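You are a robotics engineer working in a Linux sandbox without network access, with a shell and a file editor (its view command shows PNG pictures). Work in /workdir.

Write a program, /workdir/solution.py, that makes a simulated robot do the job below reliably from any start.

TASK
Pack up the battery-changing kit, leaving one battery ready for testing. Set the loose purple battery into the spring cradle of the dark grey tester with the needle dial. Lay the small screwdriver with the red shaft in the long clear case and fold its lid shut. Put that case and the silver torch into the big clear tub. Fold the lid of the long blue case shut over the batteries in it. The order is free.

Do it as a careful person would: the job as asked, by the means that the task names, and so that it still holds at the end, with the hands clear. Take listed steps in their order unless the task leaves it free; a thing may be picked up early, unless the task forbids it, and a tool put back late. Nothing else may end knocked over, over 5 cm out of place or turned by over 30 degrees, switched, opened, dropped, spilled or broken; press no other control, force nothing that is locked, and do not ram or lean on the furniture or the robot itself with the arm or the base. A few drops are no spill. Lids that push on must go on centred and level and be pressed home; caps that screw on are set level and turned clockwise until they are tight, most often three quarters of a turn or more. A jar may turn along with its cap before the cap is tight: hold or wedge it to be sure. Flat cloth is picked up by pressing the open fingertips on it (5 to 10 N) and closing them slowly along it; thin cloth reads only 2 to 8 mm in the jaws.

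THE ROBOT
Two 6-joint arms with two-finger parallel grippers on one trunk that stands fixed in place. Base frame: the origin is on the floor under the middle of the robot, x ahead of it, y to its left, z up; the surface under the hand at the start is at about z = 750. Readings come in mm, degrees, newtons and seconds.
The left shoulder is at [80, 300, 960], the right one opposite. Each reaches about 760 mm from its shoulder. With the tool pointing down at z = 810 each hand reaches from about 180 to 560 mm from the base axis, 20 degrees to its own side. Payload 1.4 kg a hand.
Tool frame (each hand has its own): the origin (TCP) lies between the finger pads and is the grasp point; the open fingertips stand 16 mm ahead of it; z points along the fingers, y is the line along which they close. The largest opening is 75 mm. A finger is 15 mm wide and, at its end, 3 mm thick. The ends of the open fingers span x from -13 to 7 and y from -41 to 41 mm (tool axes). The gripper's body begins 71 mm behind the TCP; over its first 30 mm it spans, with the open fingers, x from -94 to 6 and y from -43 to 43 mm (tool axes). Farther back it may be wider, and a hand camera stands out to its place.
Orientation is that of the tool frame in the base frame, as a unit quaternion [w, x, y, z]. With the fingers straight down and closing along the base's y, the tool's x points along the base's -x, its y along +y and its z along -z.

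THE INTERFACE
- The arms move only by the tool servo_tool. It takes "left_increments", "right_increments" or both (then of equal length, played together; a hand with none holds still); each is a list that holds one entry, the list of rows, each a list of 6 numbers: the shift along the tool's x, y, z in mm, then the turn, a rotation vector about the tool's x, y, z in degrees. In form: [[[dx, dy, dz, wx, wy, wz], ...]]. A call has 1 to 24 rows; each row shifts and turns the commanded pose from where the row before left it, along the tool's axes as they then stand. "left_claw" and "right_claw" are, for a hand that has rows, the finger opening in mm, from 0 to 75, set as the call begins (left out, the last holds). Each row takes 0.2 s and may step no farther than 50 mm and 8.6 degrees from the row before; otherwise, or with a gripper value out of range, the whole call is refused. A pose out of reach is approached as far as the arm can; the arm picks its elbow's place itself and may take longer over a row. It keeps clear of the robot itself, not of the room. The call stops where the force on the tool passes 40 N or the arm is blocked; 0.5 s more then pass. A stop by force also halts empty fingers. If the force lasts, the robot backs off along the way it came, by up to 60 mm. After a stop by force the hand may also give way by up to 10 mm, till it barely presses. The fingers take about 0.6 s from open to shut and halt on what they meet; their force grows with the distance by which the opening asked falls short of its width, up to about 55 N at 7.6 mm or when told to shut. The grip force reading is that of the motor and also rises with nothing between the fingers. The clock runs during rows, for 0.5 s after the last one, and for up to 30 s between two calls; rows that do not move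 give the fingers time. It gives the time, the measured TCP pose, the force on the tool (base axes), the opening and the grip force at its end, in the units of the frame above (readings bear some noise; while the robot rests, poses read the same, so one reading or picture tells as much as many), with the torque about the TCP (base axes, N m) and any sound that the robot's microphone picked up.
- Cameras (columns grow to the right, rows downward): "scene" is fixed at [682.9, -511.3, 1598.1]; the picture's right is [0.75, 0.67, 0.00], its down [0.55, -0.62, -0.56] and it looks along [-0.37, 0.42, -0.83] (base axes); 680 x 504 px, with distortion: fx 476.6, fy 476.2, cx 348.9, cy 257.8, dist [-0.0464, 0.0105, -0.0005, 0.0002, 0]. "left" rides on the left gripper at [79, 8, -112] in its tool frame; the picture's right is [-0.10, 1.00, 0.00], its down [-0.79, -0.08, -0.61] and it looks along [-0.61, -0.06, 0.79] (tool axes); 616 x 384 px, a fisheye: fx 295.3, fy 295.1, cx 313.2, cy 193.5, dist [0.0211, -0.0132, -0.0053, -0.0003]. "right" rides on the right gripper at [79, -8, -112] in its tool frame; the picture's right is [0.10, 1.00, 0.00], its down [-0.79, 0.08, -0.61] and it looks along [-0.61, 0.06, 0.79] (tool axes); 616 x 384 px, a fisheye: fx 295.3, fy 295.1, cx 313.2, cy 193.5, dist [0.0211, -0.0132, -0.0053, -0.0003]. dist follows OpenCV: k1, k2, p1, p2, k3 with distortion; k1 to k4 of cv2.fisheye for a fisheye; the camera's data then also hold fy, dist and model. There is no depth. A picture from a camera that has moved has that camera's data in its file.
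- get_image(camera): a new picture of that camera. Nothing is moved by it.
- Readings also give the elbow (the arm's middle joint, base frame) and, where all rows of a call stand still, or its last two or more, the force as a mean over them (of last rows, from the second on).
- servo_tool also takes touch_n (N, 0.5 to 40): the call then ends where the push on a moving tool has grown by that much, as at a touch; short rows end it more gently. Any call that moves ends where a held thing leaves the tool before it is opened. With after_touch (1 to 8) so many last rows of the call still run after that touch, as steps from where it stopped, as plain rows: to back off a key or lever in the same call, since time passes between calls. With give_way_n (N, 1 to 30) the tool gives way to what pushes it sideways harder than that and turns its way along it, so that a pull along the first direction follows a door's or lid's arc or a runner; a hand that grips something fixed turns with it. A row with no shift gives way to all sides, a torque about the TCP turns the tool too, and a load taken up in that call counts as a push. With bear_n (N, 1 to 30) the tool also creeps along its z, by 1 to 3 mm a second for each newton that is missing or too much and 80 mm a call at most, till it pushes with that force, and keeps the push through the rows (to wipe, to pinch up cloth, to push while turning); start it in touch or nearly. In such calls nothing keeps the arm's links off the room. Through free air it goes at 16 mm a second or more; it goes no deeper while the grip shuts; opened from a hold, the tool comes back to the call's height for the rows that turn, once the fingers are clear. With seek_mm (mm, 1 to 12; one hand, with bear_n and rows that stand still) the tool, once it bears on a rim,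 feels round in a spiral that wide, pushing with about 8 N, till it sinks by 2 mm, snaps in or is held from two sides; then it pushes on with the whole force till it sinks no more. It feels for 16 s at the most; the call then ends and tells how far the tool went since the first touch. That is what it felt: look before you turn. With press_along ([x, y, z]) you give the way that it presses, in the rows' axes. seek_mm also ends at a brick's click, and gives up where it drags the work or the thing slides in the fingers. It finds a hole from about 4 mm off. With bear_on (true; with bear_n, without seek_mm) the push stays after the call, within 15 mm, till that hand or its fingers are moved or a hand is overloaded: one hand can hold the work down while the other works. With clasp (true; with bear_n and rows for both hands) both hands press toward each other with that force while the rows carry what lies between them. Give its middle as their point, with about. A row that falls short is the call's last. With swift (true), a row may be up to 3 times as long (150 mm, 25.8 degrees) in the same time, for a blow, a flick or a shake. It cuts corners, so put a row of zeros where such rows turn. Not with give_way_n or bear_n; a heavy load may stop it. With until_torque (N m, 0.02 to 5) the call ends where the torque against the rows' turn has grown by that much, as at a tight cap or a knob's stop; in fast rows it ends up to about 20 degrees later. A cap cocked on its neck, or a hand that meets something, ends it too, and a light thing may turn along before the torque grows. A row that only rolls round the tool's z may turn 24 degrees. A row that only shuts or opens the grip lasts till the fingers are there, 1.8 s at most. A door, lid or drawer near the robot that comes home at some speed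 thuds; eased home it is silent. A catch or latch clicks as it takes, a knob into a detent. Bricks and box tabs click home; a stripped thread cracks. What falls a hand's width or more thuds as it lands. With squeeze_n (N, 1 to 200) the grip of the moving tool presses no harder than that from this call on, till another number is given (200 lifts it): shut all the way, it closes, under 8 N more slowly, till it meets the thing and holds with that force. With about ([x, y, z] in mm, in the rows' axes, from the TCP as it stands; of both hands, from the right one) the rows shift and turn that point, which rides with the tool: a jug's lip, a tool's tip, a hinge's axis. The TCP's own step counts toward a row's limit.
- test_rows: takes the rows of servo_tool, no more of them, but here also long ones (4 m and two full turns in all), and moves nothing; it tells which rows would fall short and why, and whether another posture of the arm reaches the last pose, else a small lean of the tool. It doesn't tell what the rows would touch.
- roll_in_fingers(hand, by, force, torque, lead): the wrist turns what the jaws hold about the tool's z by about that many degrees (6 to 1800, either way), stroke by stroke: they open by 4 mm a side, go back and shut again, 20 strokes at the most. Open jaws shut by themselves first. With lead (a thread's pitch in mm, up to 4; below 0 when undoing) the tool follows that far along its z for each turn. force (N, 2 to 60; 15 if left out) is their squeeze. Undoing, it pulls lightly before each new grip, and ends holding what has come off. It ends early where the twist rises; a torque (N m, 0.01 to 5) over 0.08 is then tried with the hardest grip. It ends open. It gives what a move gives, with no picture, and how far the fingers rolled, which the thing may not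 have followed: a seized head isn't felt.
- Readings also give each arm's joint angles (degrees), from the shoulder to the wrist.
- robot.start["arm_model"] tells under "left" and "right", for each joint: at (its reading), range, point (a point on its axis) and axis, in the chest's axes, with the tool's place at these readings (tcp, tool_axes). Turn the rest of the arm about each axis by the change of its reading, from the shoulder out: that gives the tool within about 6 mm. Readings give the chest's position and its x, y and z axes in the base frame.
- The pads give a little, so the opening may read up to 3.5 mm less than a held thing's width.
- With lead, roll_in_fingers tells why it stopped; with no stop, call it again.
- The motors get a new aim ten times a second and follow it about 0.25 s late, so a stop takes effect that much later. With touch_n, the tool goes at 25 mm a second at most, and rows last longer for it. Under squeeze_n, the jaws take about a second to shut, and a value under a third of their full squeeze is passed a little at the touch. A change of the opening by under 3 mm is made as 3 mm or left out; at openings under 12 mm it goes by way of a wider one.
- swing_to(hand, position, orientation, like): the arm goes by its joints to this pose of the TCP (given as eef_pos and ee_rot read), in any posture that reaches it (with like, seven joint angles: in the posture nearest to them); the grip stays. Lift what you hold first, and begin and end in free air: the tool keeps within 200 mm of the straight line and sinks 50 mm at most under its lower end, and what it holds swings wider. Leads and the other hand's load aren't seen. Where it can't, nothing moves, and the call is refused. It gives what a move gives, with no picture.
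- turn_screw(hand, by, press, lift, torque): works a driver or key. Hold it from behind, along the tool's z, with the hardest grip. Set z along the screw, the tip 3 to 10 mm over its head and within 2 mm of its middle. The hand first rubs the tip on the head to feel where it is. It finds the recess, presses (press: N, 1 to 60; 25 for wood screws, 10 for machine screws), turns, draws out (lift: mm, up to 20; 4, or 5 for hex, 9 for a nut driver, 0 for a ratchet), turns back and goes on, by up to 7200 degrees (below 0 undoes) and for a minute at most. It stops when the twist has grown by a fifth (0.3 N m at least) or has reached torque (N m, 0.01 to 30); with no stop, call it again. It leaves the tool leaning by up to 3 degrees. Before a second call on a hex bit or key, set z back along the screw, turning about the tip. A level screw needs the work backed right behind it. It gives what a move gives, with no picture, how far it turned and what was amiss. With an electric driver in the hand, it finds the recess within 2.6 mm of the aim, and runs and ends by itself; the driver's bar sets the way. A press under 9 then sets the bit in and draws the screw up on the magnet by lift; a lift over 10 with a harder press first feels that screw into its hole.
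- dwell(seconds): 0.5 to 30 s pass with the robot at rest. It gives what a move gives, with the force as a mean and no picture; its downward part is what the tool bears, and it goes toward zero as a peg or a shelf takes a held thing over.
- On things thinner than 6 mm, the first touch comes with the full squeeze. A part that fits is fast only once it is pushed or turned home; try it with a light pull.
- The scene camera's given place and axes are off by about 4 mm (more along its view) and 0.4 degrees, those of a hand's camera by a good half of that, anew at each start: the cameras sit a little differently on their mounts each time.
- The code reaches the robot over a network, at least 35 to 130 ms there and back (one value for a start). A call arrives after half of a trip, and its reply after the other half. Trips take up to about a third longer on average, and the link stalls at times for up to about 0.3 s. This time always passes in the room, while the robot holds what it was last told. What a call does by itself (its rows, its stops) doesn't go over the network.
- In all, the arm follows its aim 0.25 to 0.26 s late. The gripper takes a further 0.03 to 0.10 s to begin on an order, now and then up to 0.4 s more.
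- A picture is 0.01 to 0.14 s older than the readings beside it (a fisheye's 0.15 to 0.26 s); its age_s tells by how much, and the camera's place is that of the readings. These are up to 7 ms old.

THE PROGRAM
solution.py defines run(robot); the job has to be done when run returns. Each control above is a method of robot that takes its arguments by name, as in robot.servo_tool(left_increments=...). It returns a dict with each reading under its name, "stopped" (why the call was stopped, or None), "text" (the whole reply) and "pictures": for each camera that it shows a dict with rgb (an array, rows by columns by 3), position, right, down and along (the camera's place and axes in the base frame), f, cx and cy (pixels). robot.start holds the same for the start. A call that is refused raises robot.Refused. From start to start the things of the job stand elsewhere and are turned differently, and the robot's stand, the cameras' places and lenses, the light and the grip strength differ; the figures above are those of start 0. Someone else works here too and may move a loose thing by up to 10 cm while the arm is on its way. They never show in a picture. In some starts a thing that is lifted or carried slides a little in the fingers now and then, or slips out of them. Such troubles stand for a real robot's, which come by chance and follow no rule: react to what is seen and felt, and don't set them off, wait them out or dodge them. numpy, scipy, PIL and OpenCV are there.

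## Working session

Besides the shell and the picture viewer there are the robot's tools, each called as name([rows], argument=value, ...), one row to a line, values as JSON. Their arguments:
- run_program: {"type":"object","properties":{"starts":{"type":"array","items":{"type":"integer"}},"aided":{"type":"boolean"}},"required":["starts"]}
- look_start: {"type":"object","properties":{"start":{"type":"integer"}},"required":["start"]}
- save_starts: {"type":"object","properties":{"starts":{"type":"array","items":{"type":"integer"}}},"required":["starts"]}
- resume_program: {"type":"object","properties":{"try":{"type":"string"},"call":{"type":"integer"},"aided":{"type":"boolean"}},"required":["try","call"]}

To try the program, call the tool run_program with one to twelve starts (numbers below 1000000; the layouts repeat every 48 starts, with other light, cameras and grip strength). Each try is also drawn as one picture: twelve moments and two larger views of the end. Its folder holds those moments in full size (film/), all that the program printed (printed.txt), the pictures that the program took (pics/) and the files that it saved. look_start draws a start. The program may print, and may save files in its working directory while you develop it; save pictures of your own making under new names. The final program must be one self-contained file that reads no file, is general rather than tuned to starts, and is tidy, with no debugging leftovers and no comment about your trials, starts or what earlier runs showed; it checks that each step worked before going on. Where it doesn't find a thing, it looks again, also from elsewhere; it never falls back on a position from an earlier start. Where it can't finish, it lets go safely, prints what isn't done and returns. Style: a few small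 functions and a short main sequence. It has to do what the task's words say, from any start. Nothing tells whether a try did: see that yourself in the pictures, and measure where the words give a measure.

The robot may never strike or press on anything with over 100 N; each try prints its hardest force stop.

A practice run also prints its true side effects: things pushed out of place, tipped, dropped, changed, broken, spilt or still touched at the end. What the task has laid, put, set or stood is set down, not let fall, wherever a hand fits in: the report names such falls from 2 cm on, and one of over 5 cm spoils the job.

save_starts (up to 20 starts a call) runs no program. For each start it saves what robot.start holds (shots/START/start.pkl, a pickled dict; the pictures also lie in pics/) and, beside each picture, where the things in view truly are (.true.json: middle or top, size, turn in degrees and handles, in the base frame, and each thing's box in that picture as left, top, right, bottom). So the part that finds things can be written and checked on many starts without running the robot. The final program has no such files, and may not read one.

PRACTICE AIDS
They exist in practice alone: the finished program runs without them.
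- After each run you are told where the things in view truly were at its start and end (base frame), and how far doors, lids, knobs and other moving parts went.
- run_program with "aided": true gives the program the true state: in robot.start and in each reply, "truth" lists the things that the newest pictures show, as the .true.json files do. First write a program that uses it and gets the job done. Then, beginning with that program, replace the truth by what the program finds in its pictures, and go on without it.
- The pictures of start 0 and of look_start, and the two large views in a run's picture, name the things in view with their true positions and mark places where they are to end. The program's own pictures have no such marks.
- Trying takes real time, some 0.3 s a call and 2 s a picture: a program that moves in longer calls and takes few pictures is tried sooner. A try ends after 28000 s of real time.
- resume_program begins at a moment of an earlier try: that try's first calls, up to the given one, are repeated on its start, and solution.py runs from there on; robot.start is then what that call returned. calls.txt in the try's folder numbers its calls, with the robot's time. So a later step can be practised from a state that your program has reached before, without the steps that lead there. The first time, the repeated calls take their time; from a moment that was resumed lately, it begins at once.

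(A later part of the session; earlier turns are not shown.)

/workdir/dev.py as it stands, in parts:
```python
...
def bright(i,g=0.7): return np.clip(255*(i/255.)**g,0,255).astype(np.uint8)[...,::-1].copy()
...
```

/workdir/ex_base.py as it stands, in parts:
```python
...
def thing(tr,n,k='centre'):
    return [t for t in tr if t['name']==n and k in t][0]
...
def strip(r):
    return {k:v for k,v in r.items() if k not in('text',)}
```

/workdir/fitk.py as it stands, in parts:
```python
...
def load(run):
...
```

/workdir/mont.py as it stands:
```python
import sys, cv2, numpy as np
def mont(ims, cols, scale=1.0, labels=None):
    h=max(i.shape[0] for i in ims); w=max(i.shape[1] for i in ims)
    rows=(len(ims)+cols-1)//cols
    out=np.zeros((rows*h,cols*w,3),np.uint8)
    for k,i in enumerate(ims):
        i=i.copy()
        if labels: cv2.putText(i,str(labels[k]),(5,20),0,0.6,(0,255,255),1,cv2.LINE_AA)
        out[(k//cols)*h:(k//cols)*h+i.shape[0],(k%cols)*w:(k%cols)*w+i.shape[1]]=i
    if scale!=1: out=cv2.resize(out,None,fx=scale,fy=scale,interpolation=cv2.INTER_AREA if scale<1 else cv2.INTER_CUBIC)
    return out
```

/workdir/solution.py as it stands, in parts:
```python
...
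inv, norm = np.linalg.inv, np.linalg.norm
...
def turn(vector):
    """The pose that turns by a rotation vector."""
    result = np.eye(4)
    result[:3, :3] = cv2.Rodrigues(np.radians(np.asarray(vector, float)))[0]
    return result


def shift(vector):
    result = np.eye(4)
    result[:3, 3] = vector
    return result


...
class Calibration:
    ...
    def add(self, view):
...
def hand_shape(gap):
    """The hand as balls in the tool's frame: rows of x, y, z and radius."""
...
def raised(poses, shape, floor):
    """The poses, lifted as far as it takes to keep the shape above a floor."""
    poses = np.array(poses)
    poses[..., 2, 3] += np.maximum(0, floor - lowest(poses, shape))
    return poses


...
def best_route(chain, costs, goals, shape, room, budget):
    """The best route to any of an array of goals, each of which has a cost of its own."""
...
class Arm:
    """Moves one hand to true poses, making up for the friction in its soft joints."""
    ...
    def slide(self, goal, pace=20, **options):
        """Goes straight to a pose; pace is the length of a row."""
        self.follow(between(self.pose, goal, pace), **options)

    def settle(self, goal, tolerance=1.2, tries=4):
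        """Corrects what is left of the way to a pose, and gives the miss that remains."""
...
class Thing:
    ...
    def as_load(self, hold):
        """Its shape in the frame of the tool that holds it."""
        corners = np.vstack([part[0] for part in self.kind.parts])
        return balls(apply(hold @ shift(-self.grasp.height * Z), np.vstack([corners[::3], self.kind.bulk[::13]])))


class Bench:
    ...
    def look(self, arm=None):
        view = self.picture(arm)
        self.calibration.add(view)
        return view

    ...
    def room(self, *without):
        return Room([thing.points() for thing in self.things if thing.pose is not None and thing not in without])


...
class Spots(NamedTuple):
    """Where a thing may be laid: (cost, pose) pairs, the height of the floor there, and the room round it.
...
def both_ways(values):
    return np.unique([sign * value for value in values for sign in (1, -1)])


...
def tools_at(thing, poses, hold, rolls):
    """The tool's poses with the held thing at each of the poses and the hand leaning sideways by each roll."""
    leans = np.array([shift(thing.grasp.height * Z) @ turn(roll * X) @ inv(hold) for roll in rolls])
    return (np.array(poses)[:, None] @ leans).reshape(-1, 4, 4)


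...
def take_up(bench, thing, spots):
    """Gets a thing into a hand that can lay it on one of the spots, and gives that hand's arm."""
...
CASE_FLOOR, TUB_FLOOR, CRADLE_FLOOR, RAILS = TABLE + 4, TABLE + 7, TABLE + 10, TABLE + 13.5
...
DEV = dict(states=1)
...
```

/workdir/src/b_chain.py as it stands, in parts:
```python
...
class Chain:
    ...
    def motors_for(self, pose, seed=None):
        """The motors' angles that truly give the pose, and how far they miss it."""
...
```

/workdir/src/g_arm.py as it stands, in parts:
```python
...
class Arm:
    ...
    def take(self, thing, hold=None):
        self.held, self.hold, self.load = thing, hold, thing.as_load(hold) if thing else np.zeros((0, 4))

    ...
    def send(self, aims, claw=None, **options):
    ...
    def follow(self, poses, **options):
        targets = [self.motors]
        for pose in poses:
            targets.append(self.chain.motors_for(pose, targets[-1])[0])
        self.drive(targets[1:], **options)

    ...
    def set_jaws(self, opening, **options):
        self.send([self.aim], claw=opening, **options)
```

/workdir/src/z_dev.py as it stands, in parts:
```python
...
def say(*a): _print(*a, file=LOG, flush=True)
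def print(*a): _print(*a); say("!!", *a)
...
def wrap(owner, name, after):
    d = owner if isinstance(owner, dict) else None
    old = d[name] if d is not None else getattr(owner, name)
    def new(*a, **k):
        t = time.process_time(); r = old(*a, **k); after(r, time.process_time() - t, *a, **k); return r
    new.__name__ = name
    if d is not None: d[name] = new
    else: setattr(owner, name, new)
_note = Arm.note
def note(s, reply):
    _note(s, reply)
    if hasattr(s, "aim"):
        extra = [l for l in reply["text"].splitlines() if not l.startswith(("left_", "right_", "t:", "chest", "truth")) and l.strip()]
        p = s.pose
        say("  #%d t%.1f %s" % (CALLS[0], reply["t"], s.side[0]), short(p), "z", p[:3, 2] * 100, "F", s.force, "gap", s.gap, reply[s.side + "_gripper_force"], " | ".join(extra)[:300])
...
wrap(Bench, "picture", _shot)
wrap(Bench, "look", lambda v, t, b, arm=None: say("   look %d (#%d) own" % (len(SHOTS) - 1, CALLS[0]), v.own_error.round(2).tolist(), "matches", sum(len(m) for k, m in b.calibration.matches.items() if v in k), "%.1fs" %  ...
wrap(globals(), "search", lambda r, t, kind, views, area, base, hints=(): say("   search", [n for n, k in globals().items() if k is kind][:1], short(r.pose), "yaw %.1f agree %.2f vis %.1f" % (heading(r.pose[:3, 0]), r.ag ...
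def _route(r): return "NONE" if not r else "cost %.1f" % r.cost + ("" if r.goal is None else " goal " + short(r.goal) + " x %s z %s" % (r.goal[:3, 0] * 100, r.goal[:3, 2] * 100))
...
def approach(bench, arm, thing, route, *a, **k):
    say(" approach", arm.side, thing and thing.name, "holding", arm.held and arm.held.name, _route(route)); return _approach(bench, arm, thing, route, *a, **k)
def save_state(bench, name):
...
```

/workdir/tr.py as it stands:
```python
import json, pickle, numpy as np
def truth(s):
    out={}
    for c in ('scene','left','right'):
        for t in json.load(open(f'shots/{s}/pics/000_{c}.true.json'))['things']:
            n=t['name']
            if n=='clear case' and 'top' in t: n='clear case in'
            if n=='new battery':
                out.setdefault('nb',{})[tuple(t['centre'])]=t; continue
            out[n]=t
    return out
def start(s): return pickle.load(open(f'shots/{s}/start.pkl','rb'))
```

```bash
cd /workdir; cat > t30.py <<'E'
import pickle,sys,json
st,S=pickle.load(open(sys.argv[1]+'/shots.pkl','rb'))
names=sys.argv[2].split(',')
for i,s in enumerate(S):
    if s['truth'] is None: continue
    out=[]
    for t in s['truth']:
        if any(n in t['name'] for n in names): out.append('%s %s yaw %s'%(t['name'][:8],t.get('centre',t.get('top')),t.get('yaw')))
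    print(i,s['call'],s['side'],' | '.join(out))
E
python3 t30.py runs/008_start1 tester,doubtful,tub | tail -28; python3 - <<'E'
import pickle
st,S=pickle.load(open('/workdir/runs/008_start1/shots.pkl','rb'))
for t in S[22]['truth']: print(t)
E
ls runs/008_start1 runs/008_start1/film; cat runs/008_start1/printed.txt | tail -30
```

```text
11 27 left doubtful [548.0, 366.0, 757.0] yaw 98.0 | tester c [554.0, 212.0, 760.0] yaw -90.0 | clear pl [430.0, -5.0, 808.0] yaw -90.0 | tester c [554.0, 237.0, 767.0] yaw None | battery  [590.0, 215.0, 764.0] yaw -90.0 | tester n [606.0, 226.0, 774.0] yaw None
12 29 left doubtful [548.0, 366.0, 757.0] yaw 98.0 | tester c [554.0, 212.0, 760.0] yaw -90.0 | clear pl [430.0, -5.0, 808.0] yaw -90.0 | tester c [554.0, 237.0, 767.0] yaw None | battery  [590.0, 215.0, 764.0] yaw -90.0
13 36 left doubtful [548.0, 366.0, 757.0] yaw 98.0 | tester c [554.0, 212.0, 760.0] yaw -90.0 | clear pl [430.0, -5.0, 808.0] yaw -90.0 | tester c [554.0, 237.0, 767.0] yaw None | battery  [590.0, 215.0, 764.0] yaw -90.0
14 38 left doubtful [548.0, 366.0, 757.0] yaw 98.0 | tester c [554.0, 212.0, 760.0] yaw -90.0 | clear pl [430.0, -5.0, 808.0] yaw -90.0 | tester c [554.0, 237.0, 767.0] yaw None | battery  [590.0, 215.0, 764.0] yaw -90.0
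15 43 left doubtful [548.0, 366.0, 757.0] yaw 98.0 | tester c [554.0, 212.0, 760.0] yaw -90.0 | clear pl [430.0, -5.0, 808.0] yaw -90.0 | tester c [554.0, 237.0, 767.0] yaw None | battery  [590.0, 215.0, 764.0] yaw -90.0
16 45 left doubtful [548.0, 366.0, 757.0] yaw 98.0 | tester c [554.0, 212.0, 760.0] yaw -90.0 | clear pl [430.0, -5.0, 808.0] yaw -90.0 | tester c [554.0, 237.0, 767.0] yaw None | battery  [590.0, 215.0, 764.0] yaw -90.0
17 53 left doubtful [548.0, 366.0, 757.0] yaw 98.0 | tester c [554.0, 212.0, 760.0] yaw -90.0 | clear pl [430.0, -5.0, 808.0] yaw -90.0 | tester c [554.0, 237.0, 767.0] yaw None | battery  [590.0, 215.0, 764.0] yaw -90.0
18 55 left doubtful [548.0, 366.0, 757.0] yaw 98.0 | tester c [554.0, 212.0, 760.0] yaw -90.0 | clear pl [430.0, -5.0, 808.0] yaw -90.0 | tester c [554.0, 237.0, 767.0] yaw None | tester n [606.0, 226.0, 774.0] yaw None | battery  [590.0, 215.0, 764.0] yaw -90.0
19 57 left doubtful [548.0, 366.0, 757.0] yaw 98.0 | tester c [554.0, 212.0, 760.0] yaw -90.0 | clear pl [430.0, -5.0, 808.0] yaw -90.0 | tester c [554.0, 237.0, 767.0] yaw None | tester n [606.0, 226.0, 774.0] yaw None | battery  [590.0, 215.0, 764.0] yaw -90.0
20 67 left doubtful [540.0, 220.0, 905.0] yaw -90.0 | tester c [554.0, 212.0, 760.0] yaw -90.0 | clear pl [430.0, -5.0, 808.0] yaw -90.0 | tester c [554.0, 237.0, 767.0] yaw None | tester n [606.0, 226.0, 774.0] yaw None | battery  [590.0, 215.0, 764.0] yaw -90.0
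21 69 left doubtful [537.0, 220.0, 800.0] yaw -90.0 | tester c [554.0, 212.0, 760.0] yaw -90.0 | clear pl [430.0, -5.0, 808.0] yaw -90.0 | tester c [554.0, 237.0, 767.0] yaw None | battery  [590.0, 215.0, 764.0] yaw -90.0 | tester n [606.0, 226.0, 774.0] yaw None
22 76 left doubtful [553.0, 205.0, 777.0] yaw -91.0 | tester c [554.0, 212.0, 760.0] yaw -90.0 | clear pl [430.0, -5.0, 808.0] yaw -90.0 | tester c [554.0, 237.0, 767.0] yaw None | battery  [590.0, 215.0, 764.0] yaw -90.0 | tester n [606.0, 226.0, 774.0] yaw None
23 80 left doubtful [555.0, 215.0, 779.0] yaw -91.0 | tester c [553.0, 216.0, 760.0] yaw -92.0 | clear pl [430.0, -5.0, 808.0] yaw -90.0 | tester c [554.0, 240.0, 767.0] yaw None | battery  [589.0, 217.0, 764.0] yaw -92.0 | tester n [606.0, 228.0, 774.0] yaw None
24 84 left doubtful [562.0, 215.0, 780.0] yaw -91.0 | tester c [555.0, 219.0, 760.0] yaw -93.0 | clear pl [430.0, -5.0, 808.0] yaw -90.0 | tester c [556.0, 244.0, 767.0] yaw None | battery  [591.0, 220.0, 764.0] yaw -93.0 | tester n [608.0, 230.0, 774.0] yaw None
25 87 left doubtful [547.0, 217.0, 774.0] yaw -85.0 | tester c [544.0, 220.0, 760.0] yaw -94.0 | clear pl [430.0, -5.0, 808.0] yaw -90.0 | tester c [546.0, 245.0, 767.0] yaw None | battery  [581.0, 220.0, 764.0] yaw -94.0 | tester n [597.0, 230.0, 774.0] yaw None
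26 95 left doubtful [517.0, 225.0, 774.0] yaw -96.0 | tester c [516.0, 228.0, 760.0] yaw -105.0 | clear pl [430.0, -5.0, 808.0] yaw -90.0 | tester c [522.0, 252.0, 767.0] yaw None | tester n [570.0, 228.0, 774.0] yaw None | battery  [551.0, 221.0, 764.0] yaw -105.0
27 98 left doubtful [517.0, 225.0, 774.0] yaw -96.0 | tester c [516.0, 228.0, 760.0] yaw -105.0 | clear pl [430.0, -5.0, 808.0] yaw -90.0 | tester c [522.0, 252.0, 767.0] yaw None | battery  [551.0, 221.0, 764.0] yaw -105.0
28 100 left doubtful [517.0, 225.0, 774.0] yaw -96.0 | tester c [516.0, 228.0, 760.0] yaw -105.0 | clear pl [430.0, -5.0, 808.0] yaw -90.0 | tester c [522.0, 252.0, 767.0] yaw None | battery  [551.0, 221.0, 764.0] yaw -105.0
29 109 left doubtful [517.0, 225.0, 774.0] yaw -96.0 | tester c [516.0, 228.0, 760.0] yaw -105.0 | clear pl [430.0, -5.0, 808.0] yaw -90.0 | tester c [522.0, 252.0, 767.0] yaw None | battery  [551.0, 221.0, 764.0] yaw -105.0
30 111 left doubtful [517.0, 225.0, 774.0] yaw -96.0 | tester c [516.0, 228.0, 760.0] yaw -105.0 | clear pl [430.0, -5.0, 808.0] yaw -90.0 | tester c [522.0, 252.0, 767.0] yaw None | battery  [551.0, 221.0, 764.0] yaw -105.0
31 114 left doubtful [517.0, 225.0, 774.0] yaw -96.0 | tester c [516.0, 228.0, 760.0] yaw -105.0 | clear pl [430.0, -5.0, 808.0] yaw -90.0 | tester c [522.0, 252.0, 767.0] yaw None | battery  [551.0, 221.0, 764.0] yaw -105.0
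32 117 right doubtful [517.0, 225.0, 774.0] yaw -96.0 | tester c [516.0, 228.0, 760.0] yaw -105.0 | clear pl [512.0, -10.0, 808.0] yaw -91.0 | tester c [522.0, 252.0, 767.0] yaw None | battery  [551.0, 221.0, 764.0] yaw -105.0
33 119 right doubtful [517.0, 225.0, 774.0] yaw -96.0 | tester c [516.0, 228.0, 760.0] yaw -105.0 | clear pl [512.0, -10.0, 808.0] yaw -91.0 | tester c [522.0, 252.0, 767.0] yaw None | battery  [551.0, 221.0, 764.0] yaw -105.0
34 128 right doubtful [517.0, 225.0, 774.0] yaw -96.0 | tester c [516.0, 228.0, 760.0] yaw -105.0 | clear pl [512.0, -10.0, 808.0] yaw -91.0 | battery  [551.0, 221.0, 764.0] yaw -105.0 | tester c [522.0, 252.0, 767.0] yaw None
35 130 right doubtful [517.0, 225.0, 774.0] yaw -96.0 | tester c [516.0, 228.0, 760.0] yaw -105.0 | clear pl [512.0, -10.0, 808.0] yaw -91.0 | battery  [551.0, 221.0, 764.0] yaw -105.0 | tester c [522.0, 252.0, 767.0] yaw None
36 132 right doubtful [517.0, 225.0, 774.0] yaw -96.0 | tester c [516.0, 228.0, 760.0] yaw -105.0 | clear pl [512.0, -10.0, 808.0] yaw -91.0 | battery  [551.0, 221.0, 764.0] yaw -105.0 | tester c [522.0, 252.0, 767.0] yaw None
37 134 right doubtful [517.0, 225.0, 774.0] yaw -96.0 | tester c [516.0, 228.0, 760.0] yaw -105.0 | clear pl [512.0, -10.0, 808.0] yaw -91.0
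38 146 right doubtful [517.0, 225.0, 774.0] yaw -96.0 | tester c [516.0, 228.0, 760.0] yaw -105.0 | clear pl [512.0, -10.0, 808.0] yaw -91.0
{'name': 'doubtful battery', 'centre': [553.0, 205.0, 777.0], 'size': [50.0, 14.0, 14.0], 'yaw': -91.0, 'tilt': 32, 'foot_top_z': [759.0, 794.0]}
{'name': 'tester cradle', 'top': [554.0, 212.0, 760.0], 'size': [52.0, 16.0], 'yaw': -90.0}
{'name': 'small screwdriver', 'centre': [370.0, 241.0, 761.0], 'size': [140.0, 14.0, 14.0], 'yaw': 57.0, 'tilt': 0, 'foot_top_z': [754.0, 768.0]}
{'name': 'clear case', 'top': [367.0, 249.0, 754.0], 'size': [204.0, 60.0], 'yaw': 58.0}
{'name': 'clear case lid', 'centre': [367.0, 249.0, 774.0], 'handles': [[399.0, 229.0, 771.0]], 'moves': 'turns', 'axis': [-0.54, -0.84, 0.0], 'pivot': [337.0, 268.0, 769.0], 'now': -0.0, 'shut_open': [0.0, 95.0]}
{'name': 'clear case', 'centre': [367.0, 249.0, 759.0], 'size': [212.0, 68.0, 19.0], 'yaw': 58.0, 'tilt': 0, 'foot_top_z': [750.0, 769.0]}
{'name': 'clear plastic tub', 'centre': [430.0, -5.0, 808.0], 'size': [269.0, 279.0, 116.0], 'yaw': -90.0, 'tilt': 0, 'foot_top_z': [750.0, 866.0]}
{'name': 'torch', 'centre': [250.0, -3.0, 772.0], 'size': [167.0, 44.0, 44.0], 'yaw': 90.0, 'tilt': 0, 'foot_top_z': [750.0, 794.0], 'handles': [[251.0, -26.0, 768.0]]}
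{'name': 'blue case lid', 'centre': [433.0, -275.0, 808.0], 'handles': [[430.0, -275.0, 849.0]], 'moves': 'turns', 'axis': [0.0, 1.0, 0.0], 'pivot': [428.0, -275.0, 770.0], 'now': 90.0, 'shut_open': [0.0, 95.0]}
{'name': 'tester cradle spring', 'centre': [554.0, 237.0, 767.0], 'moves': 'slides', 'axis': [0.0, 1.0, 0.0], 'now': -0.0, 'shut_open': [0.0, 6.0]}
{'name': 'test button', 'centre': [578.0, 215.0, 773.0], 'handles': [[578.0, 215.0, 777.0]], 'moves': 'slides', 'axis': [0.0, 0.0, -1.0], 'now': -0.0, 'shut_open': [0.0, 3.0]}
{'name': 'battery tester', 'centre': [590.0, 215.0, 764.0], 'size': [80.0, 100.0, 27.0], 'yaw': -90.0, 'tilt': 0, 'foot_top_z': [750.0, 777.0]}
{'name': 'tester needle', 'centre': [606.0, 226.0, 774.0], 'moves': 'turns', 'axis': [0.0, 0.0, -1.0], 'pivot': [597.0, 215.0, 773.0], 'now': -50.0, 'shut_open': [-50.0, 50.0]}
{'name': 'yellow duster', 'centre': [473.0, -692.0, 751.0], 'corners': [[576.0, -781.0, 752.0], [561.0, -585.0, 752.0], [363.0, -599.0, 751.0], [378.0, -796.0, 752.0]], 'top_z': 752.0, 'own_corners': [[363.0, -599.0, 751.0], [378.0, -796.0, 752.0], [576.0, -781.0, 752.0], [561.0, -585.0, 752.0]], 'lies_open': 1.0}
{'name': 'pink case lid', 'centre': [886.0, 24.0, 777.0], 'handles': [[839.0, 27.0, 774.0]], 'moves': 'turns', 'axis': [0.07, 1.0, 0.0], 'pivot': [931.0, 21.0, 772.0], 'now': -0.0, 'shut_open': [0.0, 95.0]}
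{'name': 'pink case', 'centre': [887.0, 24.0, 761.0], 'size': [112.0, 88.0, 22.0], 'yaw': -94.0, 'tilt': 0, 'foot_top_z': [750.0, 772.0]}
runs/008_start1:
calls.txt
film
film.png
log.txt
pics
printed.txt
shots.pkl
solution.py
state_load_battery.pkl
state_shut_blue_case.pkl
state_shut_clear_case.pkl
state_stow_case.pkl
state_stow_screwdriver.pkl
state_stow_torch.pkl

runs/008_start1/film:
00_0s.png
01_19s.png
02_31s.png
03_52s.png
04_69s.png
05_87s.png
06_99s.png
07_119s.png
08_143s.png
09_169s.png
10_189s.png
11_211s.png
stow_case: the jaws missed the clear case
stow_case: the clear case has been moved
stow_case: the clear case has been moved
stow_torch: the tub is not to be seen where it was
stow_torch: the tub is not to be seen where it was
stow_torch: the tub is not to be seen where it was
```

```bash
cd /workdir; python3 - <<'E'
import pickle
st,S=pickle.load(open('/workdir/runs/008_start1/shots.pkl','rb'))
for i in range(18,27):
  for t in S[i]['truth']:
    if 'doubt' in t['name'] or 'spring' in t['name']: print(i,t)
E
cat > t31.py <<'E'
from dev import *
st,S=pickle.load(open(sys.argv[1]+'/shots.pkl','rb'))
ims=[]
for i in eval(sys.argv[2]):
    im=bright(S[i]['lens']['rgb'].astype(np.float32))
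    im=cv2.resize(im[60:330,150:480],None,fx=2,fy=2,interpolation=cv2.INTER_CUBIC); cv2.putText(im,str(i),(5,25),0,0.8,(0,255,255),2); ims.append(im)
n=3
while len(ims)%n: ims.append(ims[0]*0)
cv2.imwrite('v/a.png',np.vstack([np.hstack(ims[i:i+n]) for i in range(0,len(ims),n)]))
E
python3 t31.py runs/008_start1 "[21,22,23,24,25,26]"
```

```text
18 {'name': 'doubtful battery', 'centre': [548.0, 366.0, 757.0], 'size': [50.0, 14.0, 14.0], 'yaw': 98.0, 'tilt': 0, 'foot_top_z': [750.0, 764.0]}
18 {'name': 'tester cradle spring', 'centre': [554.0, 237.0, 767.0], 'moves': 'slides', 'axis': [0.0, 1.0, 0.0], 'now': -0.0, 'shut_open': [0.0, 6.0]}
19 {'name': 'doubtful battery', 'centre': [548.0, 366.0, 757.0], 'size': [50.0, 14.0, 14.0], 'yaw': 98.0, 'tilt': 0, 'foot_top_z': [750.0, 764.0]}
19 {'name': 'tester cradle spring', 'centre': [554.0, 237.0, 767.0], 'moves': 'slides', 'axis': [0.0, 1.0, 0.0], 'now': -0.0, 'shut_open': [0.0, 6.0]}
20 {'name': 'doubtful battery', 'centre': [540.0, 220.0, 905.0], 'size': [50.0, 14.0, 14.0], 'yaw': -90.0, 'tilt': 32, 'foot_top_z': [887.0, 922.0]}
20 {'name': 'tester cradle spring', 'centre': [554.0, 237.0, 767.0], 'moves': 'slides', 'axis': [0.0, 1.0, 0.0], 'now': -0.0, 'shut_open': [0.0, 6.0]}
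21 {'name': 'doubtful battery', 'centre': [537.0, 220.0, 800.0], 'size': [50.0, 14.0, 14.0], 'yaw': -90.0, 'tilt': 31, 'foot_top_z': [783.0, 817.0]}
21 {'name': 'tester cradle spring', 'centre': [554.0, 237.0, 767.0], 'moves': 'slides', 'axis': [0.0, 1.0, 0.0], 'now': -0.0, 'shut_open': [0.0, 6.0]}
22 {'name': 'doubtful battery', 'centre': [553.0, 205.0, 777.0], 'size': [50.0, 14.0, 14.0], 'yaw': -91.0, 'tilt': 32, 'foot_top_z': [759.0, 794.0]}
22 {'name': 'tester cradle spring', 'centre': [554.0, 237.0, 767.0], 'moves': 'slides', 'axis': [0.0, 1.0, 0.0], 'now': -0.0, 'shut_open': [0.0, 6.0]}
23 {'name': 'doubtful battery', 'centre': [555.0, 215.0, 779.0], 'size': [50.0, 14.0, 14.0], 'yaw': -91.0, 'tilt': 32, 'foot_top_z': [761.0, 796.0]}
23 {'name': 'tester cradle spring', 'centre': [554.0, 240.0, 767.0], 'moves': 'slides', 'axis': [0.03, 1.0, 0.0], 'now': -0.0, 'shut_open': [0.0, 6.0]}
24 {'name': 'doubtful battery', 'centre': [562.0, 215.0, 780.0], 'size': [50.0, 14.0, 14.0], 'yaw': -91.0, 'tilt': 27, 'foot_top_z': [770.0, 790.0]}
24 {'name': 'tester cradle spring', 'centre': [556.0, 244.0, 767.0], 'moves': 'slides', 'axis': [0.06, 1.0, 0.0], 'now': -0.0, 'shut_open': [0.0, 6.0]}
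25 {'name': 'doubtful battery', 'centre': [547.0, 217.0, 774.0], 'size': [50.0, 14.0, 14.0], 'yaw': -85.0, 'tilt': 35, 'foot_top_z': [757.0, 790.0]}
25 {'name': 'tester cradle spring', 'centre': [546.0, 245.0, 767.0], 'moves': 'slides', 'axis': [0.07, 1.0, 0.0], 'now': -0.0, 'shut_open': [0.0, 6.0]}
26 {'name': 'doubtful battery', 'centre': [517.0, 225.0, 774.0], 'size': [50.0, 14.0, 14.0], 'yaw': -96.0, 'tilt': 21, 'foot_top_z': [759.0, 789.0]}
26 {'name': 'tester cradle spring', 'centre': [522.0, 252.0, 767.0], 'moves': 'slides', 'axis': [0.26, 0.97, 0.0], 'now': -0.0, 'shut_open': [0.0, 6.0]}
```

View /workdir/v/a.png

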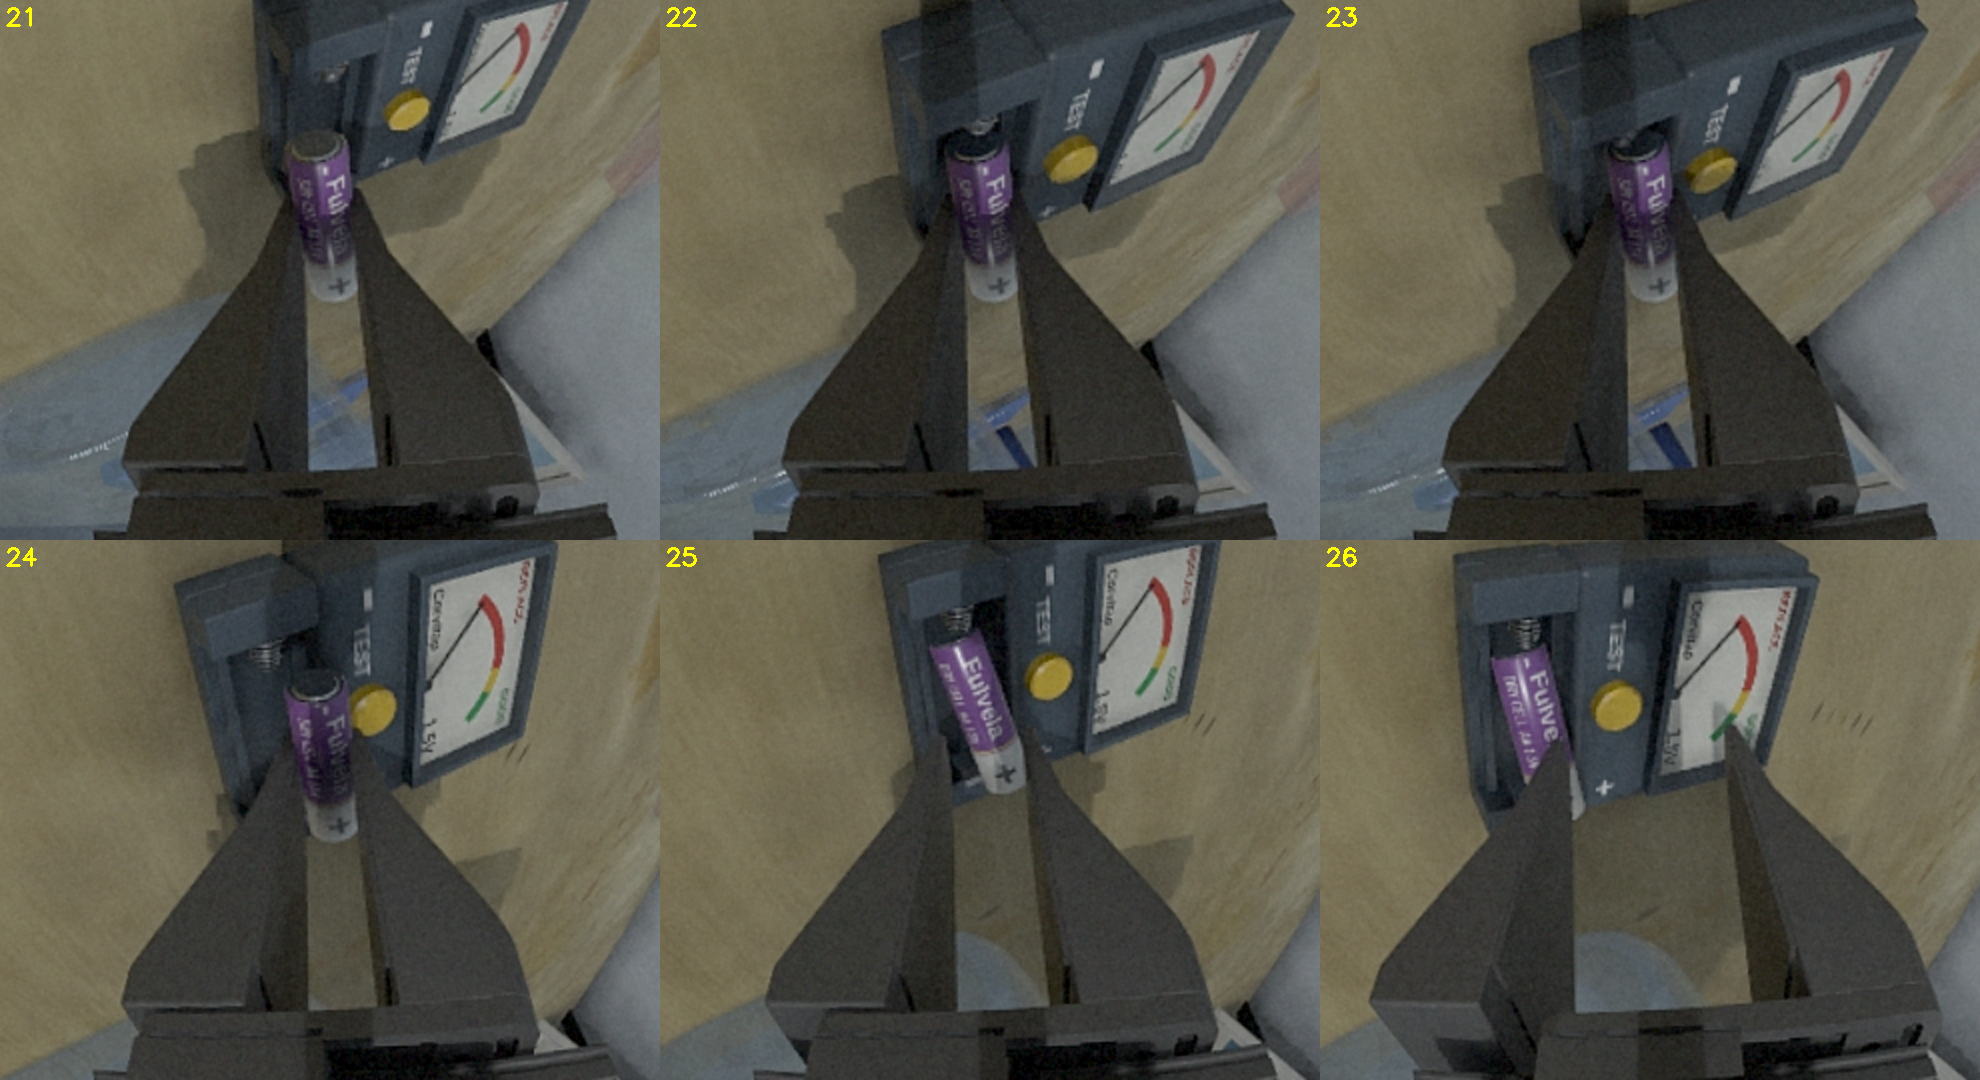

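```bash
cd /workdir
cat > build.py <<'E'
import glob,sys
parts=[open(f).read().strip('\n') for f in sorted(glob.glob('/workdir/src/[a-y]_*.py'))]
s='\n\n\n'.join(parts)+'\n'
if sys.argv[1:]!=['final']:
    s+='\n\nDEV = %s\n'%(sys.argv[1] if sys.argv[1:] else '{}')+open('/workdir/src/z_dev.py').read()
    for f in sys.argv[2:]: s+='\n'+open(f).read()
open('/workdir/solution.py','w').write(s); compile(s,'solution.py','exec'); print(s.count('\n'),'lines')
E
python3 - <<'E'
s=open('/workdir/src/z_dev.py').read()
s=s.replace('''if not l.startswith(("left_", "right_", "t:", "chest", "truth")) and l.strip()]''','''if not l.startswith(("left_", "right_", "t:", "chest", "truth")) and l.strip() and "joints allow" not in l]
        extra += watch(reply.get("truth"))''')
s=s.replace('''_note = Arm.note''','''def watch(truth):
    return ["%s %s" % (t["name"][:9], "%s y%s ft%s" % (t["centre"], t["yaw"], t["foot_top_z"]) if "foot_top_z" in t else t["now"] if "now" in t else "%s y%s" % (t.get("top"), t.get("yaw")))
            for t in truth or [] if t["name"] in DEV.get("watch", [])]
_note = Arm.note''')
s=s.replace('''"%.1fs" % t))
wrap(globals(), "search"''','''"%.1fs" % t, *watch(b.robot.truth)))
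wrap(globals(), "search"''')
open('/workdir/src/z_dev.py','w').write(s)
E
cat > e1.py <<'E'
def bat(tester, x, z, tilt):
    return tester.pose @ shift([x, 0, z]) @ turn(-tilt * Y) @ shift([0, 0, -7])
def place_route(arm, thing, hold, spots, budget):
    hand, load = hand_shape(thing.grasp.release), thing.as_load(hold)
    rolls = both_ways((0, 6))
    costs, poses = zip(*spots.poses)
    costs = np.add.outer(costs, (rolls / 6) ** 2).ravel()
    goals = raised(tools_at(thing, poses, hold, rolls), np.vstack([hand, load]), spots.floor)
    brushing = load + 0.3 * (load.mean(0) - load)
    return best_route(arm.chain, costs, goals, np.vstack([hand, brushing]), spots.room, budget)
def get_near(bench):
    battery, tester = bench.battery, bench.tester
    entry = bat(tester, 0, 33, 0)
    spots = Spots([(0, entry)], CRADLE_FLOOR, bench.room(battery))
    arm = take_up(bench, battery, spots)
    route = place_route(arm, battery, arm.hold, spots, np.inf)
    goal = approach(bench, arm, tester, route, close_look=False)
    arm.slide(goal, pace=8); arm.settle(goal, tolerance=1); bench.look(arm)
    say("grip", inv(bat(tester, 0, 33, 0)) @ goal)
    save_state(bench, "near")
E
python3 build.py "dict(steps=['get_near'],tries=1,resume='/workdir/runs/008_start1/state_load_battery.pkl',watch=['doubtful battery','tester cradle','tester cradle spring'])" e1.py; sed -n 50,56p runs/008_start1/calls.txt | cut -c1-200; cat fake.py | head -80
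```

```text
1407 lines
50 83.0 s servo_tool
51 84.0 s servo_tool
52 86.5 s servo_tool
53 86.6 s get_image
54 89.9 s servo_tool
55 89.9 s get_image
56 92.5 s servo_tool
# a kinematic stand-in for the robot with perfect perception, to shake out code errors and plans
exec(open("dev.py").read())
class Fake:
    class Refused(Exception): pass
    def __init__(s,n):
        s.start=start(n); s.k={h:Chain(s.start,h) for h in ('left','right')}; s.q={h:k.home.copy() for h,k in s.k.items()}; s.gap={h:75 for h in s.k}; s.t=0; s.calls=0; s.bench=None
    def servo_tool(s,**k):
        r={'stopped':None,'text':''}; s.calls+=1
        for h,c in s.k.items():
            if h+'_increments' in k:
                rows=k[h+'_increments'][0]; assert 1<=len(rows)<=24; s.t+=0.2*len(rows)+0.6; p=c.forward(s.q[h])[0]
                for row in rows:
                    assert norm(row[:3])<=50 and norm(row[3:])<=8.6
                    p=p@step_pose(np.array(row)); s.q[h],miss=c.inverse(p,s.q[h])
                    if miss>3: print('   short',h,round(miss),s.q[h])
                if h+'_claw' in k:
                    s.gap[h]=k[h+'_claw']
                    if 'squeeze_n' in k: s.gap[h]=s.width
            p=c.forward(s.q[h])[0]; x=Rotation.from_matrix(p[:3,:3]).as_quat()
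            r.update({h+'_eef_pos':p[:3,3],h+'_ee_rot':[x[3],*x[:3]],h+'_joint angles':np.insert(s.q[h],2,0),h+'_finger_gap':s.gap[h],h+'_contact_force':[0,0,0],h+'_gripper_force':0})
        r['t']=s.t; return r
Arm.FRICTION=Arm.FRICTION*0
Bench.look=lambda s,arm=None:None
Thing.find=lambda s,*a,**k:True
_pick=pick
def pick(bench,thing,plan): bench.robot.width=thing.grasp.width; PICKS.append('%s:%s'%(thing.name[:5],plan.arm.side[0])); _pick(bench,thing,plan)
if __name__=='__main__':
  for n in (range(int(sys.argv[1]),48,2) if len(sys.argv)==2 else map(int,sys.argv[2:])):
    r=Fake(n); b=Bench(r); T=truth(n); PICKS=[]; t=time.time()
    for th,nm in zip(b.things,('small screwdriver','torch','doubtful battery','clear case','blue case','tester cradle','clear plastic tub')): th.pose=truepose(T[nm])
    for a in b.arms: a.chain.errors[16]=-1
    e=b.tester.pose[0,3]-369; b.area=np.array([[e,-720],[e+600,620]])
    for a in b.arms:
        for l in [*b.LOOKOUTS,b.PARKED]: a.swing(l)
    t0=r.t; ok=[attempt(b,st,1) for st in STEPS]
    print(n,'ok' if all(ok) else ok,PICKS,'sim %.0f+%.0f calls %d cpu %.1f'%(t0,r.t-t0,r.calls,time.time()-t),flush=True)
```

resume_program(try="008_start1", call=53, aided=true)

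```text
start 1: the program ran to its end; ended at 118 s after 22 calls; force stops 0; side effects: doubtful cell is still touched; picture: runs/009_start1/film.png
truly, at the start (base frame, mm): doubtful battery middle [548.0, 366.0, 757.0], turned 98.0 degrees; tester cradle top [554.0, 212.0, 760.0], turned -90.0 degrees; small screwdriver middle [232.0, 246.0, 757.0], turned 94.0 degrees; clear case top [366.0, 250.0, 754.0], turned 58.0 degrees; clear case lid middle [330.0, 273.0, 804.0], turned to 95.0 degrees (shut 0.0, open 95.0); clear case middle [366.0, 250.0, 759.0], turned 58.0 degrees; clear plastic tub middle [430.0, -5.0, 808.0], turned -90.0 degrees; torch middle [250.0, -3.0, 772.0], turned 90.0 degrees; blue case lid middle [433.0, -275.0, 808.0], turned to 90.0 degrees (shut 0.0, open 95.0); blue case middle [390.0, -275.0, 760.0], turned -90.0 degrees; new battery middle [403.0, -217.0, 761.0], turned 94.0 degrees; new battery middle [386.0, -211.0, 761.0], turned -91.0 degrees; new battery middle [370.0, -209.0, 761.0], turned -88.0 degrees; notebook middle [580.0, -430.0, 756.0], turned -6.0 degrees; remote control middle [562.0, 640.0, 763.0], turned -86.0 degrees; yellow duster middle [473.0, -692.0, 751.0], its own corners [[363.0, -599.0, 751.0], [378.0, -796.0, 752.0], [576.0, -781.0, 752.0], [561.0, -585.0, 752.0]], 100% lying open
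truly, at the end (base frame, mm): doubtful battery middle [551.0, 212.0, 781.0], turned -90.0 degrees; tester cradle top [554.0, 212.0, 760.0], turned -90.0 degrees; small screwdriver middle [370.0, 241.0, 761.0], turned 57.0 degrees; clear case top [367.0, 249.0, 754.0], turned 58.0 degrees; clear case lid middle [367.0, 249.0, 774.0], turned to -0.0 degrees (shut 0.0, open 95.0); clear case middle [367.0, 249.0, 759.0], turned 58.0 degrees; clear plastic tub middle [430.0, -5.0, 808.0], turned -90.0 degrees; torch middle [250.0, -3.0, 772.0], turned 90.0 degrees; blue case lid middle [433.0, -275.0, 808.0], turned to 90.0 degrees (shut 0.0, open 95.0); test button middle [578.0, 215.0, 773.0], slid to -0.0 (shut 0.0, open 3.0); battery tester middle [590.0, 215.0, 764.0], turned -90.0 degrees; tester needle middle [606.0, 226.0, 774.0], turned to -50.0 degrees (shut -50.0, open 50.0); plush bee middle [667.0, 517.0, 778.0]; yellow duster middle [473.0, -692.0, 751.0], its own corners [[363.0, -599.0, 751.0], [378.0, -796.0, 752.0], [576.0, -781.0, 752.0], [561.0, -585.0, 752.0]], 100% lying open; pink case lid middle [886.0, 24.0, 777.0], turned to -0.0 degrees (shut 0.0, open 95.0); pink case middle [887.0, 24.0, 761.0], turned -94.0 degrees
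truly, parts that move: clear case lid turns from 0 (shut) to 95 (open) degrees: 95 at the start, -0 to 95 on the way, -0 at the end; blue case lid turns from 0 (shut) to 95 (open) degrees: 90 at the start, 90 to 90 on the way, 90 at the end; tester cradle spring slides from 0 (shut) to 6 (open) mm: -0 at the start, -0 to -0 on the way, -0 at the end; test button slides from 0 (shut) to 3 (open) mm: -0 at the start, -0 to -0 on the way, -0 at the end; pink case lid turns from 0 (shut) to 95 (open) degrees: -0 at the start, -0 to -0 on the way, -0 at the end; tester needle turns from -50 (shut) to 50 (open) degrees: -50 at the start, -50 to -50 on the way, -50 at the end
```

```bash
cd /workdir; cut -c1-330 runs/009_start1/log.txt; tail -3 runs/009_start1/calls.txt
```

```text
== get_near t 0 call 53
 approach left battery holding None cost 0.0 goal (549.7 362.4 769.0) x [-13.3  99.1   0. ] z [   0.    0. -100.]
  #54 t93.4 l (519.4 357.9 906.6) z [  -0.4   -0.6 -100. ] F [-7.   0.  -2.5] gap 25.2 0.1 doubtful  [548.0, 366.0, 757.0] y98.0 ft[750.0, 764.0] | tester cr [554.0, 212.0, 760.0] y-90.0 | tester cr -0.0
   look 0 (#55) own [-0.53, 0.02, -0.47, 0.08, 0.08, 0.03] matches 292 0.3s doubtful  [548.0, 366.0, 757.0] y98.0 ft[750.0, 764.0] tester cr [554.0, 212.0, 760.0] y-90.0 tester cr -0.0
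   search ['BATTERY'] (549.1 364.5 750.0) yaw 97.4 agree 0.93 vis 1.0 moved [-0.1 -0.9 -0.2] 0.0s
  #56 t95.9 l (551.1 362.2 801.2) z [  -0.    -0.1 -100. ] F [-5.6  0.1  0.3] gap 25.2 0.0 doubtful  [548.0, 366.0, 757.0] y98.0 ft[750.0, 764.0] | tester cr [554.0, 212.0, 760.0] y-90.0 | tester cr -0.0
   look 1 (#57) own [-0.55, -0.29, -0.06, -0.01, 0.06, -0.02] matches 190 0.3s doubtful  [548.0, 366.0, 757.0] y98.0 ft[750.0, 764.0] tester cr [554.0, 212.0, 760.0] y-90.0 tester cr -0.0
   search ['BATTERY'] (549.0 364.6 750.0) yaw 97.2 agree 0.90 vis 1.0 moved [-0.1  0.1 -0.3] 0.0s
  #58 t96.9 l (550.6 361.2 800.2) z [   0.3   -0.1 -100. ] F [ 4.7  1.  -0.8] gap 25.2 0.1 doubtful  [548.0, 366.0, 757.0] y98.0 ft[750.0, 764.0] | tester cr [554.0, 212.0, 760.0] y-90.0 | tester cr -0.0
   settled [ 0.9 -0.1 -1.5 -0.  -0.1  0. ] lag [ 0.1 -0.9  1.1 -0.6  0.5 -0.2]
  #59 t98.5 l (549.0 363.3 767.2) z [  -0.1   -0.1 -100. ] F [0.5 0.6 2.4] gap 25.2 0.1 doubtful  [548.0, 366.0, 757.0] y98.0 ft[750.0, 764.0] | tester cr [554.0, 212.0, 760.0] y-90.0 | tester cr -0.0
  #60 t99.2 l (547.4 359.8 768.6) z [  -1.    0. -100.] F [ 3.8 -0.6 -1.2] gap 25.2 0.0 doubtful  [548.0, 366.0, 757.0] y98.0 ft[750.0, 764.0] | tester cr [554.0, 212.0, 760.0] y-90.0 | tester cr -0.0
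  #61 t100.0 l (549.2 363.1 767.3) z [  -0.3   -0.2 -100. ] F [-5.2 -0.5  0.7] gap 25.2 0.1 doubtful  [548.0, 366.0, 757.0] y98.0 ft[750.0, 764.0] | tester cr [554.0, 212.0, 760.0] y-90.0 | tester cr -0.0
  #62 t100.7 l (549.1 360.9 767.5) z [  -0.3   -0.1 -100. ] F [-1.7 -0.5  0.2] gap 25.2 0.0 doubtful  [548.0, 366.0, 757.0] y98.0 ft[750.0, 764.0] | tester cr [554.0, 212.0, 760.0] y-90.0 | tester cr -0.0
  #63 t101.7 l (549.4 363.6 767.8) z [   0.1    0.3 -100. ] F [13.7 -0.3 -1.9] gap 25.2 0.1 doubtful  [548.0, 366.0, 757.0] y98.0 ft[750.0, 764.0] | tester cr [554.0, 212.0, 760.0] y-90.0 | tester cr -0.0
   settled [-0.   2.  -1.2  0.1 -0.1 -0. ] lag [ 0.2 -1.1  0.6 -0.2  0.2 -0.1]
  #64 t102.8 l (548.3 362.8 767.5) z [  -0.     0.1 -100. ] F [0.9 0.6 0.2] gap 13.0 26.8 doubtful  [547.0, 366.0, 757.0] y97.0 ft[750.0, 764.0] | tester cr [554.0, 212.0, 760.0] y-90.0 | tester cr -0.0
  #65 t104.8 l (520.7 358.9 906.0) z [   0.2    0.  -100. ] F [ 4.5  1.2 -0.8] gap 13.0 27.4 doubtful  [519.0, 364.0, 895.0] y98.0 ft[888.0, 902.0] | tester cr [554.0, 212.0, 760.0] y-90.0 | tester cr -0.0
 approach left tester holding battery cost 5.5 goal (553.5 212.6 793.5) x [  -1.2 -100.     0.1] z [  -0.    -0.1 -100. ]
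  #66 t110.1 l (552.9 211.7 908.5) z [ 19.7  -3.8 -98. ] F [ 2.3  0.4 -0.9] gap 13.0 26.6 doubtful  [556.0, 213.0, 898.0] y-90.0 ft[889.0, 907.0] | tester cr [554.0, 212.0, 760.0] y-90.0 | tester cr -0.0
  #67 t111.1 l (552.9 211.7 908.6) z [ 19.7  -3.8 -98. ] F [ 2.6  0.4 -0.6] gap 13.0 26.6 doubtful  [556.0, 213.0, 898.0] y-90.0 ft[889.0, 907.0] | tester cr [554.0, 212.0, 760.0] y-90.0 | tester cr -0.0
   look 2 (#68) own [-0.25, 0.44, 0.39, 0.01, -0.09, 0.01] matches 372 0.3s doubtful  [556.0, 213.0, 898.0] y-90.0 ft[889.0, 907.0] tester cr [554.0, 212.0, 760.0] y-90.0 tester cr -0.0
   search ['TESTER'] (553.3 210.4 750.0) yaw -90.4 agree 0.82 vis 1.0 moved [-0.2 -0.6  0.3] 0.2s
  #69 t113.6 l (553.3 212.0 825.4) z [  -0.3    0.2 -100. ] F [-5.7  1.   0.3] gap 13.0 26.6 doubtful  [553.0, 213.0, 815.0] y-90.0 ft[808.0, 823.0] | tester cr [554.0, 212.0, 760.0] y-90.0 | tester cr -0.0
   settled [0.4 1.3 0.7 0.1 0.1 0.2] lag [ 0.2  0.3  0.1 -0.2  0.2  0.2]
  #70 t115.2 l (554.2 213.0 794.3) z [   0.2   -0.3 -100. ] F [1.6 0.7 2.6] gap 13.0 26.9 doubtful  [555.0, 213.0, 784.0] y-90.0 ft[777.0, 791.0] | tester cr [554.0, 212.0, 760.0] y-90.0 | tester cr -0.0
  #71 t115.9 l (554.0 213.4 793.7) z [   0.4   -0.1 -100. ] F [0.2 1.1 1.4] gap 13.0 27.0 doubtful  [554.0, 213.0, 783.0] y-90.0 ft[776.0, 790.0] | tester cr [554.0, 212.0, 760.0] y-90.0 | tester cr -0.0
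  #72 t116.7 l (553.5 213.4 791.2) z [  -0.7   -0.  -100. ] F [ 8.7  0.2 -0.7] gap 13.0 27.3 doubtful  [553.0, 212.0, 780.0] y-90.0 ft[773.0, 788.0] | tester cr [554.0, 212.0, 760.0] y-90.0 | tester cr -0.0
  #73 t117.4 l (553.3 213.0 790.6) z [  -0.2    0.  -100. ] F [ 6.3  0.3 -0.5] gap 13.0 26.6 doubtful  [553.0, 212.0, 779.0] y-90.0 ft[772.0, 787.0] | tester cr [554.0, 212.0, 760.0] y-90.0 | tester cr -0.0
  #74 t118.2 l (551.0 212.0 791.3) z [  -1.4   -0.2 -100. ] F [ 1.1  1.5 -1.1] gap 13.0 27.6 doubtful  [551.0, 212.0, 781.0] y-90.0 ft[774.0, 788.0] | tester cr [554.0, 212.0, 760.0] y-90.0 | tester cr -0.0
   settled [-2.4  0.2 -2.3  0.   0.8  0.3] lag [ 0.1 -1.4  0.6 -0.4 -0.2  0. ]
   look 3 (#75) own [0.49, 0.33, 0.21, 0.08, -0.11, -0.03] matches 139 0.2s doubtful  [551.0, 212.0, 781.0] y-90.0 ft[774.0, 788.0] tester cr [554.0, 212.0, 760.0] y-90.0 tester cr -0.0
grip [[ 1.  -0.   0.  -1.6]
 [ 0.  -1.   0.  -0. ]
 [ 0.   0.  -1.  17.5]
 [ 0.   0.   0.   1. ]]
== state near at call 75
end t 118.2 cpu 3.560648469
73 117.4 s servo_tool
74 118.2 s servo_tool
75 118.2 s get_image
```

```bash
cd /workdir; cat > e2.py <<'E'
def plus_at(tester, x, z, tilt):
    return tester.pose @ shift([x, 0, z]) @ turn(tilt * Y) @ shift([-25, 0, -7])
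def ramps(bench):
    arm = bench.arms[0]; R = []
    arm.slide(shift(70 * Z) @ arm.pose, rest=2)
    base = arm.motors.copy(); F = np.array([0.4, 1.8, 1.8, 1.2, 1.2, 1.0])
    for u in np.r_[np.arange(0, 1, .08), np.arange(1, -1, -.08), np.arange(-1, 0.6, .08)]:
        arm.send([base + u * F]); R.append((arm.aim, arm.motors, arm.reply["t"]))
    for k in range(3):
        arm.send([arm.aim] * 5); R.append((arm.aim, arm.motors, arm.reply["t"]))
    pickle.dump(R, open("ramps.pkl", "wb"))
def plus_first(bench):
    tester, arm = bench.tester, bench.arms[0]
    grip = shift(7 * Z) @ inv(arm.hold)
    arm.slide(plus_at(tester, 20, 32, 14) @ grip, pace=4)
    arm.settle(plus_at(tester, 20, 32, 14) @ grip, tries=2)
    arm.slide(plus_at(tester, 20, 19.5, 14) @ grip, pace=3); bench.look(arm)
    arm.slide(plus_at(tester, 23, 19.5, 14) @ grip, pace=3)
    arm.slide(plus_at(tester, 25.5, 19.5, 14) @ grip, pace=3); bench.look(arm)
    for tilt in (10, 7, 4, 1, -2):
        arm.follow([plus_at(tester, 25.5, 18, tilt) @ grip])
    bench.look(arm)
    down = arm.chain.motors_for(shift(-2 * Z) @ arm.pose, arm.motors)[0] - arm.motors
    for i in range(8):
        arm.send([arm.aim + down])
    bench.look(arm)
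    arm.set_jaws(19); arm.take(None)
    arm.slide(shift(25 * Z) @ arm.pose, pace=5, rest=2); bench.look(arm)
E
python3 build.py "dict(steps=['plus_first','ramps'],tries=1,resume='/workdir/runs/009_start1/state_near.pkl',watch=['doubtful battery','tester cradle','tester cradle spring'])" e2.py
```

```text
1415 lines
```

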